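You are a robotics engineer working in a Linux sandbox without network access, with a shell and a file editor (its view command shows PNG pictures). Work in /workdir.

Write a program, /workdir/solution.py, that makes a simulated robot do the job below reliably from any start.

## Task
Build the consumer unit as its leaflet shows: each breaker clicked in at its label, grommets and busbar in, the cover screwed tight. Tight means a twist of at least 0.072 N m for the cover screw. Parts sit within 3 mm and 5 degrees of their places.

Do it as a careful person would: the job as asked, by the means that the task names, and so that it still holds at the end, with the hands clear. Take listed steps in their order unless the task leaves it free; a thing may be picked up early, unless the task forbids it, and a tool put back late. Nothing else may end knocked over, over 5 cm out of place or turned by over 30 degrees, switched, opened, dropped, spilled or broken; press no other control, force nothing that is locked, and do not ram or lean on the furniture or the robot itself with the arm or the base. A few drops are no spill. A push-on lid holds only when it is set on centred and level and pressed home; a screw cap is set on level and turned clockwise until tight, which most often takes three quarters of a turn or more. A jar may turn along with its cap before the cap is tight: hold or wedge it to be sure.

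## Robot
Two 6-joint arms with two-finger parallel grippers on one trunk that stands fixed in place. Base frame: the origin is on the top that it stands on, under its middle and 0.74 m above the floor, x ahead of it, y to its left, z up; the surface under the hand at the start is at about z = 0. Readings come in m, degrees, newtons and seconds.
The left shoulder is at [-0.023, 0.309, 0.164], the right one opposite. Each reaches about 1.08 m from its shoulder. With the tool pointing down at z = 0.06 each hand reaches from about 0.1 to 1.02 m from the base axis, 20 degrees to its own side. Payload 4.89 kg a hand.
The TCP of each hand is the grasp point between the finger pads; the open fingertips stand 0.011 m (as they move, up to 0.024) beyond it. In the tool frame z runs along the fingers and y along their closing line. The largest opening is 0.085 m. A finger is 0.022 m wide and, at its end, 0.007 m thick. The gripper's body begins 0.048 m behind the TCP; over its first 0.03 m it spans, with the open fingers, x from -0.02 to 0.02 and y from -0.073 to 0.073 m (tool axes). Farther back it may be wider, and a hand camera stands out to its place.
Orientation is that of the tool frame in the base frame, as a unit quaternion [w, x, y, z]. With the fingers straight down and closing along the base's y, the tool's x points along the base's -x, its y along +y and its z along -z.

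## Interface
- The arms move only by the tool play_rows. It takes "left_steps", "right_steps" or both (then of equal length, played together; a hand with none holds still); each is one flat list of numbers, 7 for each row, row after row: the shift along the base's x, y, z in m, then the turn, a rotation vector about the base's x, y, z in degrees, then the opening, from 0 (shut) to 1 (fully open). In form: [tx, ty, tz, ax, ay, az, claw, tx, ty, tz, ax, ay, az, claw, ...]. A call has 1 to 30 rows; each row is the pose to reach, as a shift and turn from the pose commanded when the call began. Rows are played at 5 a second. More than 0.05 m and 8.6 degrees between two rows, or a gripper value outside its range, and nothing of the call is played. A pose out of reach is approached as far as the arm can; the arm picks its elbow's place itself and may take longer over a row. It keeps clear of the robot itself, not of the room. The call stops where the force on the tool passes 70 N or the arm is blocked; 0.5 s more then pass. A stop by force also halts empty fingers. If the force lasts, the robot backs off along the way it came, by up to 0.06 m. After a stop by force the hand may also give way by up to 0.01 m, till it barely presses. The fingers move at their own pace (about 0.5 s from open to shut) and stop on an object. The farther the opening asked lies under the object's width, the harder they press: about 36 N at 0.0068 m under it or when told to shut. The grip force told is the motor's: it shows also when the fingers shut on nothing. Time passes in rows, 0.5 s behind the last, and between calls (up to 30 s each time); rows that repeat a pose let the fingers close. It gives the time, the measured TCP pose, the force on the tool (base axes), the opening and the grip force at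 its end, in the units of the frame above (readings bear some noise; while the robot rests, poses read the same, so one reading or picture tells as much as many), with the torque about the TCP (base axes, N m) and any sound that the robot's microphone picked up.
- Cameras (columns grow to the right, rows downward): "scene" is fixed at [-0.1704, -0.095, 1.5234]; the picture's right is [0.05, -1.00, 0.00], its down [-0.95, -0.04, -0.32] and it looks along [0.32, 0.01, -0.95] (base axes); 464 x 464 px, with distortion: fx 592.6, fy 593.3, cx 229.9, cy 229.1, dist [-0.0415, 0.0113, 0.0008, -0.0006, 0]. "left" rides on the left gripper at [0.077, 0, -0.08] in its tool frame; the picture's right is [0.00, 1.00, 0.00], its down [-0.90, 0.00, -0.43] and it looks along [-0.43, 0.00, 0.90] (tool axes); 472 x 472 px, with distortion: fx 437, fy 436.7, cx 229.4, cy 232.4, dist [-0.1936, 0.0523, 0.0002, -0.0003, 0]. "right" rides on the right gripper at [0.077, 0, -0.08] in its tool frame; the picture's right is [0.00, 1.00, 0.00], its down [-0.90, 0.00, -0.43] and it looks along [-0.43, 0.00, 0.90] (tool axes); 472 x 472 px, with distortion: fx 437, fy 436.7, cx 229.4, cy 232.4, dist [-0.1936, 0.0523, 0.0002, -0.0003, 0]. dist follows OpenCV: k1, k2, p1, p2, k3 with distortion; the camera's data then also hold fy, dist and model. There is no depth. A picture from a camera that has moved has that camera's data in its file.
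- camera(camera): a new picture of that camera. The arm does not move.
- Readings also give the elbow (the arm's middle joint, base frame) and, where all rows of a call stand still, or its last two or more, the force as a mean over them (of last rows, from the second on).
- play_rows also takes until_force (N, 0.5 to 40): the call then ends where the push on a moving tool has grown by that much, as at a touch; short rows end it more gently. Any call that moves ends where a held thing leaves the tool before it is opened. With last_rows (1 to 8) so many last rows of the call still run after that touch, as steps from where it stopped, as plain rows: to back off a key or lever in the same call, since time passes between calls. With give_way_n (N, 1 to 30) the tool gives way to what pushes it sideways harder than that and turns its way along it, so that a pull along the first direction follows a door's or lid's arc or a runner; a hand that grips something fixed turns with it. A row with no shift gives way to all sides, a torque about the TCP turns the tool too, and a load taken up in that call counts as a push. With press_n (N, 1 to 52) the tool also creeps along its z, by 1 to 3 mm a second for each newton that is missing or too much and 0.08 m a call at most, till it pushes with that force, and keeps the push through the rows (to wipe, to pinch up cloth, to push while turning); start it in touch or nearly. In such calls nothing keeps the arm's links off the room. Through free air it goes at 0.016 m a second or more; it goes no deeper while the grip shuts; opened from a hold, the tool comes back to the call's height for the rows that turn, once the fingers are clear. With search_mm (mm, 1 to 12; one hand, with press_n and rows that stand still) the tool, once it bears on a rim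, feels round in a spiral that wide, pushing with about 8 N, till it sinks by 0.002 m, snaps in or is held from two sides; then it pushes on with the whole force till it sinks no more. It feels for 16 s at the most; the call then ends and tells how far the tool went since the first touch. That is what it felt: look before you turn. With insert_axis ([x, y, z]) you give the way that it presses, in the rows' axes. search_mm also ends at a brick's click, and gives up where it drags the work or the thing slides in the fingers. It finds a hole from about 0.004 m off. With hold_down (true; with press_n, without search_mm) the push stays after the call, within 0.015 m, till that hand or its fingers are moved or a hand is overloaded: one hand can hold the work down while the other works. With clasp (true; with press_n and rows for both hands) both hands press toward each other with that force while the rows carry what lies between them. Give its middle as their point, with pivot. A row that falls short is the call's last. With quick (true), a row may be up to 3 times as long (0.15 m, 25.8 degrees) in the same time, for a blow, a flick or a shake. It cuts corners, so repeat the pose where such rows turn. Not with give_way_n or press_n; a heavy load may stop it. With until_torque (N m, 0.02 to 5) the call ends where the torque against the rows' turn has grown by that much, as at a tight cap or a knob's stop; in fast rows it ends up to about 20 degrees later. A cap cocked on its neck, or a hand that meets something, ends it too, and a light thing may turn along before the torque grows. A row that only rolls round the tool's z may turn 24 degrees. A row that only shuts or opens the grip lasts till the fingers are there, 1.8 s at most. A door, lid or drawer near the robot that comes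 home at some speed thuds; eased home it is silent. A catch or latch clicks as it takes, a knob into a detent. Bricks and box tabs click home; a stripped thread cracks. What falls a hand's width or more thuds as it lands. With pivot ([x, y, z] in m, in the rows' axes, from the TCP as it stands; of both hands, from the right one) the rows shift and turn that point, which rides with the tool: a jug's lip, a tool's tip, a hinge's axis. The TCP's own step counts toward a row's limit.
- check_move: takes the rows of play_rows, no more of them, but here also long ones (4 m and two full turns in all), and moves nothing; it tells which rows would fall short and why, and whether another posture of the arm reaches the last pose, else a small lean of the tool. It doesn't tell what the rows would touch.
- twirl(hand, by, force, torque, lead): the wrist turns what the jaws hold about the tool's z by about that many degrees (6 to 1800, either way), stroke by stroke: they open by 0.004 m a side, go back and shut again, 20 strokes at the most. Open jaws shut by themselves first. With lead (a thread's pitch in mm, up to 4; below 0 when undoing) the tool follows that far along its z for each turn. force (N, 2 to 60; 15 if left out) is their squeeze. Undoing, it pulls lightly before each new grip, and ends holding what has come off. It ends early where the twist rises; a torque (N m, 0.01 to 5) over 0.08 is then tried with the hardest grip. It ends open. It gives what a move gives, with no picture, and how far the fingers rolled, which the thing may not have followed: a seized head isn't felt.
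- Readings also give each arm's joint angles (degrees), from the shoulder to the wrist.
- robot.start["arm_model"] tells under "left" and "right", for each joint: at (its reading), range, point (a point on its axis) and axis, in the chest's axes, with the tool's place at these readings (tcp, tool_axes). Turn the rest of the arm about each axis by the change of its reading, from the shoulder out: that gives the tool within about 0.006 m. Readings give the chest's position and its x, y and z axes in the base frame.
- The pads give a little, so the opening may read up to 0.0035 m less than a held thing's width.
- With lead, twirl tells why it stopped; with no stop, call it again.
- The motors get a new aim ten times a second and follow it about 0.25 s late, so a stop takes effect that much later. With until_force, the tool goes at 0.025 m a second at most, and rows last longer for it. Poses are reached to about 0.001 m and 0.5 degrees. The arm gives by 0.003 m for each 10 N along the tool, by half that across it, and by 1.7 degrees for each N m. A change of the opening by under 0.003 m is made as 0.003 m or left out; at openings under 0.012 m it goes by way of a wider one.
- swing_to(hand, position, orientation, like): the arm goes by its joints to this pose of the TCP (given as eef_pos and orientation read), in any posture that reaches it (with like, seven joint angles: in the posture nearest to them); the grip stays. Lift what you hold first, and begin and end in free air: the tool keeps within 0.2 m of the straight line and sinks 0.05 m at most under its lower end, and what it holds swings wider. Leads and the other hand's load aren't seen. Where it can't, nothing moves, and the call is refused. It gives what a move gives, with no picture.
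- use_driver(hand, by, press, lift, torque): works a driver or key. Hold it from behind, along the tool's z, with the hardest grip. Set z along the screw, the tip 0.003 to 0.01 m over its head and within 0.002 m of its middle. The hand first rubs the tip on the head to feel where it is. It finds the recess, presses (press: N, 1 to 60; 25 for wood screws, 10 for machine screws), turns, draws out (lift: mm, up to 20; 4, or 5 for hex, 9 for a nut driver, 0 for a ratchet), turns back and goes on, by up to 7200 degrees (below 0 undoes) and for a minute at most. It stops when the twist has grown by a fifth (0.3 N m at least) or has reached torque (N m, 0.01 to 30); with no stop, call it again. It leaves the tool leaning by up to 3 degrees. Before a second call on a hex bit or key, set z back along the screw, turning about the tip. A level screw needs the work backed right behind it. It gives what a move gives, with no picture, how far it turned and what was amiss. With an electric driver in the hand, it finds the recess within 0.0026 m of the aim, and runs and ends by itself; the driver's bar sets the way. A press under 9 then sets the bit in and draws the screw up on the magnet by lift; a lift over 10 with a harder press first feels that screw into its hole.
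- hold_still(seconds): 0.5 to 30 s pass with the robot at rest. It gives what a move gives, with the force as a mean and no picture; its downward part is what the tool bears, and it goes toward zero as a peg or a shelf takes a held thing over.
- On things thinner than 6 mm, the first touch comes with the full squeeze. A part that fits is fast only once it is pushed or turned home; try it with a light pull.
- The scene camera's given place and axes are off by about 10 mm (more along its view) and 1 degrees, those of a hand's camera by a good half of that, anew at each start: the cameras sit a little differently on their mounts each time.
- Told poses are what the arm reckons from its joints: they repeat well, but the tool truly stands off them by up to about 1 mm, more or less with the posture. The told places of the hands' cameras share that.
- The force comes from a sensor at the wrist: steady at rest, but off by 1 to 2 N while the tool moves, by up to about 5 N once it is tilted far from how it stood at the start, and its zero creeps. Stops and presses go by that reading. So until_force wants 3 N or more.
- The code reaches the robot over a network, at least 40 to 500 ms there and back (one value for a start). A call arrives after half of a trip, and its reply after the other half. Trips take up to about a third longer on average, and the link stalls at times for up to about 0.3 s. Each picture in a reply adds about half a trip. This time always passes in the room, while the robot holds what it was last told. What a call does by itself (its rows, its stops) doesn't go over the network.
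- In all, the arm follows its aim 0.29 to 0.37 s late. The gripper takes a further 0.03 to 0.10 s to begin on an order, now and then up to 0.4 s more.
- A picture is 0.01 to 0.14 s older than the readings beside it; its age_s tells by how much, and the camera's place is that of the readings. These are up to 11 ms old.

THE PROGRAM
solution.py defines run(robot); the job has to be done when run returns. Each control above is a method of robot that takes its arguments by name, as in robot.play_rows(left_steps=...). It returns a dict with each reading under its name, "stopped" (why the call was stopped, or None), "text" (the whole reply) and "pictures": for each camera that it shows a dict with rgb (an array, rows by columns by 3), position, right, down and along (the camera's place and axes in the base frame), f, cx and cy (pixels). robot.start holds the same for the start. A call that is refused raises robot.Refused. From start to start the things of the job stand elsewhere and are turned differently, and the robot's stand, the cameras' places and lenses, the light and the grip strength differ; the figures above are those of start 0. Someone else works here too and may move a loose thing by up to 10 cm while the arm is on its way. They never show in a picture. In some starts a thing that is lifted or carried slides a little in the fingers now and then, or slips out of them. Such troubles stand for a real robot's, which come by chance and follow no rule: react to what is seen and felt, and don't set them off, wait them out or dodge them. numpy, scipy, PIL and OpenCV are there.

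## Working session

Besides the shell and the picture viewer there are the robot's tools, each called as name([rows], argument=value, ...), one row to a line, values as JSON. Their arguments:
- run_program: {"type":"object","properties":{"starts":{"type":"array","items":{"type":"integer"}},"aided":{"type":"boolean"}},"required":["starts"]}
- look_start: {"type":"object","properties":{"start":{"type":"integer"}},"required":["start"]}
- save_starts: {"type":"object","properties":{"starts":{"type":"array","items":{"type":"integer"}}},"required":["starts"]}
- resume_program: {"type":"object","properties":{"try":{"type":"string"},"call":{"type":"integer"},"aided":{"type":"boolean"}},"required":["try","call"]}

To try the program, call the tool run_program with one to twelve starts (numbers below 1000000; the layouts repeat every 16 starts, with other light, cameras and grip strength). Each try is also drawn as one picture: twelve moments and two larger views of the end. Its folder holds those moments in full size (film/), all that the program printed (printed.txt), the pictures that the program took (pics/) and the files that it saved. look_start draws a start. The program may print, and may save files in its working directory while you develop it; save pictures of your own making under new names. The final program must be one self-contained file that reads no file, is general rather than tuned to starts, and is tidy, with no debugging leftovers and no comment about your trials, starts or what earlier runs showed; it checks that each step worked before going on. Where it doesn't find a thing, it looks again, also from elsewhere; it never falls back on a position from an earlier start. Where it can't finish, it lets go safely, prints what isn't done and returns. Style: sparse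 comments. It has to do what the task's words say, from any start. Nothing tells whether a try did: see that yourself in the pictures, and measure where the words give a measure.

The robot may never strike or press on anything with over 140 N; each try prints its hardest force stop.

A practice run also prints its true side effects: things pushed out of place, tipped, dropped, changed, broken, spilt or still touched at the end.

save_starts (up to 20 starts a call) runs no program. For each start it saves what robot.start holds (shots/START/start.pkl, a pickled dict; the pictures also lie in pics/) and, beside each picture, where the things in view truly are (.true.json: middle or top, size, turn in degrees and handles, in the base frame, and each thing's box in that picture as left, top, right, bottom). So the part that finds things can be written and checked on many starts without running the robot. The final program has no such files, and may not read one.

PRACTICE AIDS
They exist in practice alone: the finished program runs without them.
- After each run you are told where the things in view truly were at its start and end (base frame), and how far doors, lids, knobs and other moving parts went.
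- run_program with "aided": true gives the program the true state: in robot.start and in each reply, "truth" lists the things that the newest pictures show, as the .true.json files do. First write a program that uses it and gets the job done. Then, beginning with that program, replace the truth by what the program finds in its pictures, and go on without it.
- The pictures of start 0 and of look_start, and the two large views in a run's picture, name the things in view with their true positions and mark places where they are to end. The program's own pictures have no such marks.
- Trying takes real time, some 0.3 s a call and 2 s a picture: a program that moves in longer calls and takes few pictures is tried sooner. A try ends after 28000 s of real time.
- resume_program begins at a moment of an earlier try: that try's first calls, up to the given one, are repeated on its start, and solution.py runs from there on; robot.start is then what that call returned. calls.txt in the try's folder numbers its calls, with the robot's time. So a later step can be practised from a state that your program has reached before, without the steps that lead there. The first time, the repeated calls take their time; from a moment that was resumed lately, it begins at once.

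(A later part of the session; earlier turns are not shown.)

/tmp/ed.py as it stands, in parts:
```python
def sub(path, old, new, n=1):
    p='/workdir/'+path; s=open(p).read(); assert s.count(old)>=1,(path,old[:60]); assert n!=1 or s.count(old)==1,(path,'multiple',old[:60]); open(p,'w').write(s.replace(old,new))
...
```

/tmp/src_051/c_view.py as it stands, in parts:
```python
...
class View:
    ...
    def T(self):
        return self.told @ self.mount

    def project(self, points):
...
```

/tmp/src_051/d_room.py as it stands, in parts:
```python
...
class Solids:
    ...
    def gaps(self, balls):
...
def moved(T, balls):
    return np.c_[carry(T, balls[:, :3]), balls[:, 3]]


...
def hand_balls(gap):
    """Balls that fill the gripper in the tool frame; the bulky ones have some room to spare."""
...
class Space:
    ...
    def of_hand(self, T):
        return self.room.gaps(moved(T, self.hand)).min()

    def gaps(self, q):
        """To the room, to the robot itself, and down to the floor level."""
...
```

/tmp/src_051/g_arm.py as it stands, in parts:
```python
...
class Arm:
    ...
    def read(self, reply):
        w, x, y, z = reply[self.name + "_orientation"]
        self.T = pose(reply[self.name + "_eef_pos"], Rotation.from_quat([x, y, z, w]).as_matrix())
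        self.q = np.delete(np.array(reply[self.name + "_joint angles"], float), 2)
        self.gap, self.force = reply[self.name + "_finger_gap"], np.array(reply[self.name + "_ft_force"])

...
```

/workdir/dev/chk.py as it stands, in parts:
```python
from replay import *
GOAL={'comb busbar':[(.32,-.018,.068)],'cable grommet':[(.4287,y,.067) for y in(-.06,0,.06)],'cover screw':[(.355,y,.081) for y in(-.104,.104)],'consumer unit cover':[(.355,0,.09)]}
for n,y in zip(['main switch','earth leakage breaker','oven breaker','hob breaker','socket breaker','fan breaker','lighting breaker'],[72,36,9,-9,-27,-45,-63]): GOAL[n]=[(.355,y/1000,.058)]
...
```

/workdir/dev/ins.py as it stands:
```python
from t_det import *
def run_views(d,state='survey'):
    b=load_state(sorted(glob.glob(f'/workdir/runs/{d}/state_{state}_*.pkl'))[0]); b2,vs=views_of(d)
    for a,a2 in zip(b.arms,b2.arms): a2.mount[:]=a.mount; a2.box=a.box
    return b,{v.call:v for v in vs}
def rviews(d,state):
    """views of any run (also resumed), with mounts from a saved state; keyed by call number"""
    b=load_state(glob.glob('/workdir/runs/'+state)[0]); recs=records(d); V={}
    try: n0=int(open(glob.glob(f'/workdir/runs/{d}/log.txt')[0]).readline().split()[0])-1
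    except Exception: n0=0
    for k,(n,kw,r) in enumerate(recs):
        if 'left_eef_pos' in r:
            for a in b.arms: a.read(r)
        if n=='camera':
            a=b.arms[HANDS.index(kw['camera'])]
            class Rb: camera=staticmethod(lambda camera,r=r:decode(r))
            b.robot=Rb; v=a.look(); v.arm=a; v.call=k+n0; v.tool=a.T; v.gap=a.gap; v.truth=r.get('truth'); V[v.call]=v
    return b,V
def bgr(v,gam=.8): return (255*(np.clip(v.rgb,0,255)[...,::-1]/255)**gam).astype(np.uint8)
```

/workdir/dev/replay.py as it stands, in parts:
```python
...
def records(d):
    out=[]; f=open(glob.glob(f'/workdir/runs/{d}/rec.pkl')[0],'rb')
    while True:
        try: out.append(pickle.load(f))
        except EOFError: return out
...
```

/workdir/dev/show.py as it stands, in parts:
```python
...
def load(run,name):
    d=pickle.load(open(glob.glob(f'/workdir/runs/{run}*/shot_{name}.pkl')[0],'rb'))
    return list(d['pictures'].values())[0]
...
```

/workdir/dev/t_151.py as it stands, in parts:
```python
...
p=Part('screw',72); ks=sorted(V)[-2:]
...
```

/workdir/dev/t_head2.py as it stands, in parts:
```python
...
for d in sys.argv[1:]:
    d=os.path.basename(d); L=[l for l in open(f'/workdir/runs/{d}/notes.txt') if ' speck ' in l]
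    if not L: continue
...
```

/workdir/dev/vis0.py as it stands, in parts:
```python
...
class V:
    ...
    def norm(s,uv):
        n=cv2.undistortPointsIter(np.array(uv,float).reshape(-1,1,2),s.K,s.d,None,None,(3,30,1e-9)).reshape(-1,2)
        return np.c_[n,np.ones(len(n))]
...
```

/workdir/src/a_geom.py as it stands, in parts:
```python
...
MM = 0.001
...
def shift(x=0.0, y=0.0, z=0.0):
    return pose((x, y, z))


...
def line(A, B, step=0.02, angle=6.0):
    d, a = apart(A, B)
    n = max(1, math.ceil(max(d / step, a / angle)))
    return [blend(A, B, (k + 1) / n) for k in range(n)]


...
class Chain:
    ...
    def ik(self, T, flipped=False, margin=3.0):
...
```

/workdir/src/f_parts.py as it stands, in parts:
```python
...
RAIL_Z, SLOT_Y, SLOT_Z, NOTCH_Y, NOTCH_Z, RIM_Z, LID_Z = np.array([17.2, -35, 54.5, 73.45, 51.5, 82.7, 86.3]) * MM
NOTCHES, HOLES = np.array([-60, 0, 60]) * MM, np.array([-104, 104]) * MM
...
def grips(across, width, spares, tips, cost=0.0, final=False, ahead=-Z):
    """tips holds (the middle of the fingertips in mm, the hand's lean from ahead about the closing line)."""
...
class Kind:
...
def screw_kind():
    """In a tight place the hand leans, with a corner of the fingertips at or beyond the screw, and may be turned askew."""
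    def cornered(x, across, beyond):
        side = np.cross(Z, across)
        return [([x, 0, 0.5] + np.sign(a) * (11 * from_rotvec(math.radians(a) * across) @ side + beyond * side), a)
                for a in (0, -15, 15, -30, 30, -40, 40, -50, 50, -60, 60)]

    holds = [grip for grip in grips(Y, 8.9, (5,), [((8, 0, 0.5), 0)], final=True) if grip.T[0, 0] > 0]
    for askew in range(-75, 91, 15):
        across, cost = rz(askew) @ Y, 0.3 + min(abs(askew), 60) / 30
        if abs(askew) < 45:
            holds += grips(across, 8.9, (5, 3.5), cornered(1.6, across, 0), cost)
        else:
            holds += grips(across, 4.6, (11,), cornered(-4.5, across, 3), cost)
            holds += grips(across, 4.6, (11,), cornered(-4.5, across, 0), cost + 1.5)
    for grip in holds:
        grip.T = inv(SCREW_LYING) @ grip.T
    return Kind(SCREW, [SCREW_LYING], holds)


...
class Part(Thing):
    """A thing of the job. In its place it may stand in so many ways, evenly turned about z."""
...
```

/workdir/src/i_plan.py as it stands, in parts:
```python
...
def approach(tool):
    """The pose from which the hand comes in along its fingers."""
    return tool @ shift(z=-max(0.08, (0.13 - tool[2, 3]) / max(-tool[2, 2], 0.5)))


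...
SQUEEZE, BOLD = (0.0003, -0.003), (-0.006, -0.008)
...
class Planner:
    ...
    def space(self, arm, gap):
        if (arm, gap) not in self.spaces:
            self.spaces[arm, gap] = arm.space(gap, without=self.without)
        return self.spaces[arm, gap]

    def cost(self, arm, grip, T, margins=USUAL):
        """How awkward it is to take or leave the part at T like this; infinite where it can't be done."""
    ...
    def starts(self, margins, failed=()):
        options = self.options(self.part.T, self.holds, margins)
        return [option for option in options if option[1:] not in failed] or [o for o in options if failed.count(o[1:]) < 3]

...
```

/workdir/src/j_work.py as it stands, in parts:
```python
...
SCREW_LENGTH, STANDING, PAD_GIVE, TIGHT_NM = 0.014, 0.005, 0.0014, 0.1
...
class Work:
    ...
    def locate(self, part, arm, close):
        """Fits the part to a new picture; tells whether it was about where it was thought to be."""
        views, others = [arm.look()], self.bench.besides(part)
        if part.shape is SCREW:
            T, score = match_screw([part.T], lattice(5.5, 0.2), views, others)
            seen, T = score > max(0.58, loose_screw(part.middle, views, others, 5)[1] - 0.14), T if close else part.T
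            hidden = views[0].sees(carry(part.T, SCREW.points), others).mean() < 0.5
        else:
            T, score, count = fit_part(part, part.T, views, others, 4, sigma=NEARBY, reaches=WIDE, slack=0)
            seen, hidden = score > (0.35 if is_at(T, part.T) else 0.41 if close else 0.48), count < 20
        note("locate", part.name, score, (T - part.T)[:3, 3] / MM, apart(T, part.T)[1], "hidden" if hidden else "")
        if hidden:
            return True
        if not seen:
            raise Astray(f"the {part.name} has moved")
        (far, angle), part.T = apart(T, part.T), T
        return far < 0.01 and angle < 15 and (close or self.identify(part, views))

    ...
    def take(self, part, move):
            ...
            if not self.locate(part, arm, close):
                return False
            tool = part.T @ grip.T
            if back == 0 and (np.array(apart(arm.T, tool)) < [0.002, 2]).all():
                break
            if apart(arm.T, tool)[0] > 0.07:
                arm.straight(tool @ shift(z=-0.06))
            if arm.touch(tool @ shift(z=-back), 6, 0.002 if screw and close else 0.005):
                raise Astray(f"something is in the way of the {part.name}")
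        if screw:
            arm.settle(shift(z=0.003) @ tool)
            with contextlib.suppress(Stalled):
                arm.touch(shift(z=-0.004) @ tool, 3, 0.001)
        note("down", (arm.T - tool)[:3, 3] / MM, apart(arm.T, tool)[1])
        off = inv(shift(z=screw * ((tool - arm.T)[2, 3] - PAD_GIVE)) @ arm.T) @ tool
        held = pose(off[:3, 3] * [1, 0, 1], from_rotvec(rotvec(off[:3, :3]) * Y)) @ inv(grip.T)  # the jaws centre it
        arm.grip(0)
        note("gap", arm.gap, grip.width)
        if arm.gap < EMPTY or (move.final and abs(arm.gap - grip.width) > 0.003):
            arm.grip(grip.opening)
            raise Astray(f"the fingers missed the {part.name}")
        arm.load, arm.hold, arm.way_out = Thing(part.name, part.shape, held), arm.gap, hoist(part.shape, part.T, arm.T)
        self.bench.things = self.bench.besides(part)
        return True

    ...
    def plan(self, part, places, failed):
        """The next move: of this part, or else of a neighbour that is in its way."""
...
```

```bash
cd /workdir; python3 - <<'E'
exec(open('/tmp/ed.py').read())
sub('src/f_parts.py','''            holds += grips(across, 4.6, (11,), cornered(-4.5, across, 0), cost + 1.5)
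''','''            holds += grips(across, 4.6, (11,), cornered(-4.5, across, 0), cost + 1.5)
        holds += grips(across, 4.6, (4 + abs(askew) / 13,), cornered(-9, across, -1)[3:], cost + 4)
''')
E
cd dev; cat >> t_151.py <<'E'
t=time.time(); thing,m=Work(b).plan(p,[shift(x,0,LID_Z+STANDING) for x in HOLES[:1]],[]); print(m.arm.name,p.kind.grips.index(m.grip),m.cost,m.target[:3,3],time.time()-t)
E
export OMP_NUM_THREADS=1 OPENBLAS_NUM_THREADS=1; python3 t_151.py 2>&1 | grep -v "^\[" | cut -c1-120 | sed -n '1,9p;12,15p;$p'; sed -n 18,59p ../src/d_room.py
```

```text
left Counter({'ikxx': 496, 'ikx.': 84, 'foot': 58, 'fore': 32, 'unse': 27, 'ik..': 15, 'hold': 5, 'ik.x': 4})
   ('forei-5(hand -4.4 jaw 2.2) rob-6', 654, 47, 50, -133, 0.0046)
   ('foot-7(hand -6.8 jaw -1.3) rob-8', 638, 47, 50, -133, 0.0046)
   ('foot-10(hand -9.8 jaw -4.2) rob-11', 616, 47, 50, -133, 0.0046)
   ('forei-11(hand -10.6 jaw 3.9) rob-5', 474, 2, 50, -178, 0.0046)
   ('forei-12(hand -6.9 jaw -1.5) rob-10', 514, 17, 40, -163, 0.0046)
   ('forei-12(hand -8.4 jaw -4.5) rob-13', 492, 17, 40, -163, 0.0046)
   ('foot-5(hand -5.1 jaw 1.3) rob-13', 470, 2, 40, -178, 0.0046)
   ('foot-5(hand -5.1 jaw 1.0) rob-13', 469, 2, 40, 2, 0.0046)
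right Counter({'foot': 320, 'ikxx': 320, 'ik..': 40, 'box-': 12, 'hold': 9, 'cove': 7, 'ik.x': 6, 'sing': 6, 'ikx.': 1})
   ('foot-2(hand -2.0 jaw 7.0) rob-15', 358, -28, 60, 152, 0.0046)
   ('foot-7(hand -6.6 jaw 1.7) rob-21', 410, -13, 40, 167, 0.0046)
   ('foot-7(hand -6.6 jaw 1.6) rob-21', 409, -13, 40, -13, 0.0046)
lib.Trouble: no hand can get at the screw
        d[:, self.round, 1] = 0
        d -= self.half
        out = np.maximum(d, 0)
        return (np.sqrt((out * out).sum(-1)) + np.minimum(d.max(-1), 0)).min(1) - balls[:, 3]


def moved(T, balls):
    return np.c_[carry(T, balls[:, :3]), balls[:, 3]]


@functools.lru_cache(256)
def hand_balls(gap):
    """Balls that fill the gripper in the tool frame; the bulky ones have some room to spare."""
    tip, g = tip_reach(gap) / MM, gap / 2 / MM
    balls = [(0, 0, -105, 42), (0, 0, -140, 45), (83, 0, -92, 23), (58, 0, -103, 12),
             (-43, 0, -81, 21), (-43, 0, -99, 21), (0, 0, -67, 22)]
    for s in (-1, 1):
        balls += [(x, s * (g + 3.6), tip - z, 3.6) for x in (-7.4, 0, 7.4) for z in (3.6, 11, 18, 26, 34)]
        balls += [(x, s * (g + y), tip, 0) for x in (-11, 11) for y in (0, 7.2)]
        balls += [(0, s * (g + 7), tip - z, 7.5) for z in (13, 22, 31)]
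        balls += [(x, s * (g + y), tip - z, 10) for x in (-10, 10) for y, z in ((8, 49), (20, 48))]
        balls += [(x, s * (g + 8 - t * (g - 5)), tip - 49 - t * (tip + 32), 9) for x in (-11, 11) for t in (0.25, 0.5)]
        balls += [(0, s * 24, -72, 23), (0, s * 56, -68, 18), (0, s * (36 + 0.6 * g), tip - 66, 17)]
    return np.array(balls) * MM


@functools.lru_cache(256)
def jaw_balls(width, opening):
    """Points in the room that the pads sweep as they shut, and in the middle of that between them."""
    ys = np.arange(MM - opening / 2, opening / 2, MM)
    return np.array([(s * (0.008 if abs(y) > width / 2 + MM else 0.003), y, tip_reach(width) - z, 0)
                     for s in (-1, 1) for y in ys for z in (0.003, 0.018, 0.033)])


@functools.lru_cache(64)
def part_balls(shape):
    """Small balls along the edges of a carried part."""
    P = shape.outline(shape.centre + X)[0]
    _, first = np.unique(np.round(P / 0.008), axis=0, return_index=True)
    P = np.r_[P[first], shape.corners] if not shape.round[shape.solid].any() else P[::2]
    return np.c_[P, np.zeros(len(P))]
```

```bash
cd /workdir/dev; cat > t_151b.py <<'E'
from t_why2 import *
b,V=rviews('057_start151','057_start151/state_14*')
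p=Part('screw',72); p.T=pickle.load(open('/tmp/T151.pkl','rb')); b.things.append(p)
P=Planner(b,p); a=b.arms[0]; g=p.kind.grips[654]; print(P.cost(a,g,p.T,BOLD),[(s[0],s[1].name) for s in P.starts(BOLD)])
ims=[]; ks=sorted(V)
for k in (ks[-2],ks[-1],ks[-8]):
    v=V[k]; im=cv2.resize(bgr(v,.6),None,fx=1.2,fy=1.2)
    for r,z,c in ((76,0,(0,255,0)),(76,30,(0,0,255)),(60,60,(255,255,0))):
        Q=a.chain.base*[1,1,0]+np.array([(r*math.cos(t),r*math.sin(t),z) for t in np.arange(0,6.3,.08)])*MM
        for u in v.project(Q)*1.2: cv2.circle(im,tuple(map(int,u)),1,c,-1)
    ims.append(im)
cv2.imwrite('/workdir/v/a.png',np.hstack(ims))
E
export OMP_NUM_THREADS=1 OPENBLAS_NUM_THREADS=1; python3 t_151b.py
```

```text
inf []
```

View /workdir/v/a.png

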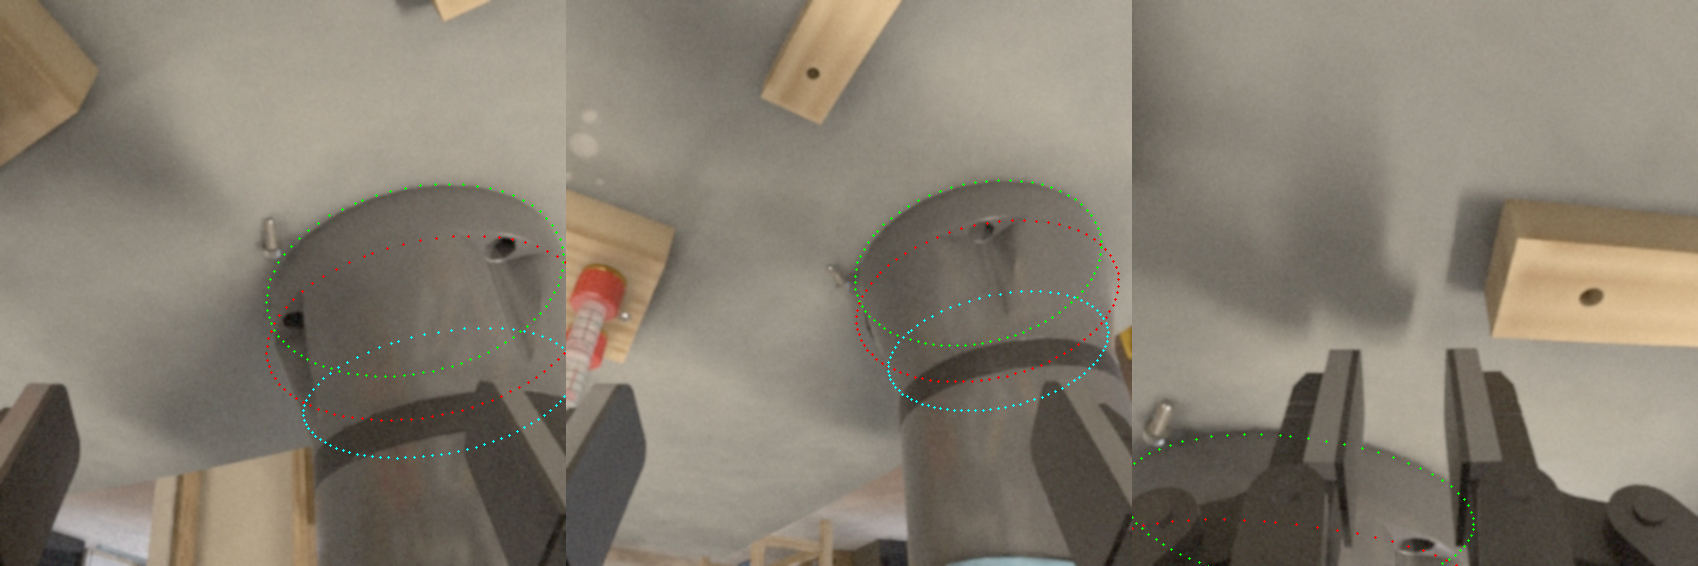

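```bash
cd /workdir/dev; cat > t_151b.py <<'E'
from t_why2 import *
b,V=rviews('057_start151','057_start151/state_14*')
p=Part('screw',72); p.T=pickle.load(open('/tmp/T151.pkl','rb')); b.things.append(p)
P=Planner(b,p); a=b.arms[0]; g=p.kind.grips[654]; tool=p.T@g.T
print([round(P.space(a,g.opening).of_hand(Q)*1000,1) for Q in line(tool,approach(tool),.015)],moved(tool, hand_balls(g.width - 0.002))[:, 2].min())
q=a.chain.ik(tool,margin=5); print(q,P.space(a,g.opening).gaps(q))
for m in [(-.006,-.008),(-.008,-.01),(-.011,-.012),(-.011,-.016)]: print(m,[(round(s[0],1),s[1].name,p.kind.grips.index(s[2])) for s in Planner(b,p).starts(m)])
E
export OMP_NUM_THREADS=1 OPENBLAS_NUM_THREADS=1; python3 t_151b.py
```

```text
[np.float64(-1.0), np.float64(-8.4), np.float64(-14.1), np.float64(-12.5), np.float64(-14.3), np.float64(-4.7), np.float64(4.9), np.float64(13.8), np.float64(21.6), np.float64(20.3), np.float64(22.8)] 0.000499999999999997
[-67.768  -3.026 151.383 100.263 105.761 -13.699] [-0.004 -0.006  0.001]
(-0.006, -0.008) []
(-0.008, -0.01) []
(-0.011, -0.012) []
(-0.011, -0.016) [(np.float64(22.0), 'left', 414), (np.float64(22.1), 'left', 358), (np.float64(22.3), 'right', 358), (np.float64(23.4), 'left', 469), (np.float64(23.4), 'left', 470), (np.float64(28.0), 'left', 714)]
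```

```bash
cd /workdir; python3 - <<'E'
exec(open('/tmp/ed.py').read())
sub('src/f_parts.py','''        holds += grips(across, 4.6, (4 + abs(askew) / 13,), cornered(-9, across, -1)[3:], cost + 4)
''','')
E
cd dev; cat > t_moves.py <<'E'
# moves seen in recorded truth: a thing whose place changes between two pictures while not held
from replay import *
for d in sys.argv[1:]:
    d=os.path.basename(d); N=open(f'/workdir/runs/{d}/notes.txt').read().splitlines()
    L=[l for l in N if 'has moved' in l or 'in the way' in l or 'fingers missed' in l]
    if not L: continue
    recs=records(d)
    for l in L:
        n=int(l.split()[0]); name=l.replace(' has moved','').split('the ')[-1]
        key={'screw':'cover screw','grommet':'cable grommet','busbar':'comb busbar','cover':'consumer unit cover','driver':'electric cross screwdriver'}.get(name,name)
        def seen(rs):
            out=[]
            for _,_,r in rs:
                for t in r.get('truth') or []:
                    if t['name']==key and 'centre' in t and t['centre'][2]<(.2 if name=='driver' else .06): out.append((tuple(t['centre']),t.get('yaw')))
            return list(dict.fromkeys(out))
        a,b=seen(recs[max(0,n-14):n-3]),seen(recs[n-3:n+25])
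        new=[x for x in b if all(np.linalg.norm(np.subtract(x[0],y[0]))>.004 for y in a)]
        old=[x for x in a if all(np.linalg.norm(np.subtract(x[0],y[0]))>.004 for y in b[-2:])]
        print(d[-8:],n,name,old[-1:],new[:1])
E
export OMP_NUM_THREADS=1 OPENBLAS_NUM_THREADS=1; python3 t_moves.py ../runs/04[0258]_start* ../runs/049_start* ../runs/05[57]_start* 2>&1 | cut -c1-130 | head -50
```

```text
_start81 178 earth leakage breaker [((0.133, -0.244, 0.018), -26.0)] [((0.092, -0.227, 0.018), -34.0)]
_start83 172 earth leakage breaker [((0.121, -0.087, 0.018), 0.0)] [((0.036, -0.131, 0.018), -20.0)]
_start84 172 earth leakage breaker [((0.092, -0.128, 0.018), 18.0)] [((0.1, -0.222, 0.018), -66.0)]
_start96 388 screw [] []
_start96 420 screw [((0.176, 0.471, 0.003), -19.0)] [((0.131, 0.235, 0.003), 109.0)]
_start88 323 cover [((0.376, 0.305, 0.013), -92.0)] [((0.421, 0.351, 0.013), -91.0)]
_start89 142 earth leakage breaker [((0.158, -0.141, 0.018), -133.0)] [((0.12, 0.02, 0.028), -151.0)]
_start91 149 grommet [((0.147, 0.209, 0.015), -80.0)] [((0.31, 0.078, 0.028), -160.0)]
_start92 387 screw [] [((0.152, 0.276, 0.003), 60.0)]
_start93 445 screw [((0.093, 0.243, 0.004), -157.0)] []
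start103 127 main switch [((0.461, -0.485, 0.018), 99.0)] [((0.528, -0.444, 0.018), 62.0)]
start105 288 busbar [((0.182, -0.067, 0.005), 8.0)] [((0.124, -0.089, 0.004), 8.0)]
start106 337 screw [((0.071, 0.319, 0.003), 160.0)] [((-0.008, 0.331, 0.003), 62.0)]
start111 346 screw [((0.165, 0.241, 0.003), -104.0)] [((0.12, 0.17, 0.016), -154.0)]
start111 410 screw [] [((0.155, 0.297, 0.003), -160.0)]
start120 287 busbar [((0.142, 0.056, 0.005), -109.0)] [((0.142, -0.021, 0.005), -109.0)]
start120 445 screw [((0.174, 0.242, 0.004), 18.0)] []
start120 455 screw [((0.184, 0.239, 0.003), -129.0)] [((0.119, 0.082, 0.016), -64.0)]
start122 313 cover [((0.341, 0.286, 0.013), -90.0)] [((0.356, 0.34, 0.012), -88.0)]
start137 307 busbar [((0.182, -0.067, 0.005), 8.0)] [((0.123, -0.106, 0.006), 7.0)]
start140 337 screw [((0.182, 0.4, 0.003), 50.0)] [((0.32, 0.329, 0.016), 166.0)]
start142 454 cover [] []
start144 184 earth leakage breaker [((0.183, -0.152, 0.018), 86.0)] [((0.129, -0.156, 0.018), 20.0)]
start148 161 earth leakage breaker [((0.092, -0.128, 0.018), 18.0)] [((0.08, -0.069, 0.018), 20.0)]
start149 137 main switch [((0.421, -0.452, 0.018), 90.0)] [((0.469, -0.466, 0.018), -3.0)]
start151 197 main switch [((0.122, 0.065, 0.025), 45.0)] [((0.121, 0.144, 0.055), 119.0)]
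start151 221 main switch [((0.117, 0.148, 0.042), 119.0)] [((0.355, 0.057, 0.059), -90.0)]
start151 393 busbar [((0.146, 0.086, 0.005), 115.0)] [((0.162, -0.176, 0.018), 0.0)]
start151 455 busbar [((0.238, -0.233, 0.005), 29.0)] [((0.261, -0.337, 0.018), -29.0)]
start151 591 screw [] [((0.139, 0.461, 0.003), 60.0)]
start152 330 cover [] [((0.42, 0.359, 0.013), -94.0)]
```

```bash
cd /workdir; wc -l src/*.py solution.py; cat dev/mk.sh; cat dev/final.py | head -60
```

```text
   163 src/a_geom.py
   167 src/b_shapes.py
   236 src/c_view.py
   198 src/d_room.py
   245 src/e_find.py
   121 src/e_heap.py
    77 src/e_screw.py
   161 src/f_parts.py
   206 src/g_arm.py
   253 src/h_bench.py
   182 src/i_plan.py
   411 src/j_work.py
    46 src/k_run.py
  2541 solution.py
  5007 total
#!/bin/bash
# mk.sh [state path] [last step]
cd /workdir
cat src/*.py dev/rec.py > solution.py
if [ -f "$1" ]; then cat "$@" >> solution.py; else
echo "def run(robot): devrun(robot, '$1' or None, ${2:-99})" >> solution.py; fi
python3 -c "import ast;ast.parse(open('solution.py').read())"
# builds the final solution.py: src without the note() lines
import glob,re,ast,sys
text=''.join(open(f).read() for f in sorted(glob.glob('/workdir/src/*.py')))
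text=''.join(l for l in text.splitlines(True) if not re.match(r'\s*note\(',l))
ast.parse(text); assert 'note(' not in text
out=sys.argv[1] if sys.argv[1:] else '/workdir/solution.py'
open(out,'w').write(text); print(len(text.splitlines()),'lines; longest',max(map(len,text.splitlines())))
tree=ast.parse(text)
names=[n.id for n in ast.walk(tree) if isinstance(n,ast.Name) and isinstance(n.ctx,ast.Load)]+[n.attr for n in ast.walk(tree) if isinstance(n,ast.Attribute) and isinstance(n.ctx,ast.Load)]
for n in ast.walk(tree):
    if isinstance(n,(ast.FunctionDef,ast.ClassDef)) and n.name not in names and not n.name.startswith('__'): print('unused def',n.name)
    if isinstance(n,ast.Attribute) and isinstance(n.ctx,ast.Store) and n.attr not in names: print('unused attr',n.attr)
    if isinstance(n,ast.alias) and (n.asname or n.name) not in names: print('unused import',n.name)
    if isinstance(n,ast.FunctionDef):
        loads={m.id for m in ast.walk(n) if isinstance(m,ast.Name) and isinstance(m.ctx,ast.Load)}
        for m in ast.walk(n):
            if isinstance(m,ast.Name) and isinstance(m.ctx,ast.Store) and m.id not in loads and m.id!='_': print('unused var',n.name,m.id)
            if isinstance(m,ast.arg) and m.arg not in loads and m.arg not in('self','_'): print('unused arg',n.name,m.arg)
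for n in tree.body:
    if isinstance(n,ast.Assign):
        for m in ast.walk(n):
            if isinstance(m,ast.Name) and isinstance(m.ctx,ast.Store) and m.id not in names and m.id!='_': print('unused global',m.id)
```

```bash
cd /workdir; python3 dev/final.py; cp -r src /tmp/src_057; tail -50 solution.py
```

```text
2436 lines; longest 143
unused var match_screw row
unused var match_screw row
unused def run
                    arm.grip(min(arm.gap + 0.016, FULL_GAP))
                    arm.way_out = approach(arm.T)
                if not arm.parked:
                    arm.travel(PARKED)


# ---------------------------------------------------------------- the job

def steps(bench):
    """The leaflet's steps in their order, as (what is to be done, how)."""
    work = Work(bench)

    def grommet():
        part = next(t for t in bench.named("grommet") if not t.done)
        work.install(part, [shift(x, NOTCH_Y, NOTCH_Z) for x in NOTCHES], Fitting([(0, 0, 35)], 26, 24))

    def breaker(name):
        x = bench.labels[name]
        over = 69 if x > 0.07 else 11
        work.install(bench.named(name)[0], [shift(x, 0, RAIL_Z)], Fitting([(2, 0, over), (0, 0, over - 1)], 3.3, 22, True))

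    def busbar():
        ways = [bench.labels[name] for paint, (name, width) in BREAKERS.items() if width == 1 and paint != "white"]
        x = np.mean(ways) + np.sign(bench.labels[BREAKERS["black"][0]] - np.mean(ways)) * 0.009
        work.install(bench.named("busbar")[0], [shift(x, SLOT_Y, SLOT_Z)], Fitting([(0, 0, 13)], 6, 24))

    def cover():
        work.install(bench.named("cover")[0], [shift(z=RIM_Z)], Fitting([(0, 0, 18)], 3, 8))

    def screw():
        part = Part("screw", 72)
        bench.search(part)
        work.install(part, [shift(x, 0, LID_Z + STANDING) for x in HOLES])

    return ([("finding the parts", bench.survey)] + [(f"grommet {k + 1}", grommet) for k in range(3)]
            + [(name, functools.partial(breaker, name)) for name, _ in BREAKERS.values()]
            + [("busbar", busbar), ("cover", cover), ("screw 1", screw), ("screw 2", screw), ("tightening", work.tighten)])


def run(robot):
    bench = Bench(robot)
    to_do = steps(bench)
    try:
        while to_do:
            to_do[0][1]()
            to_do.pop(0)
        print("The consumer unit is built.")
    except (Trouble, robot.Refused) as trouble:
        print(f"Stopped: {trouble}. Not done: {', '.join(name for name, _ in to_do)}.")
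    Work(bench).clear_hands()
```

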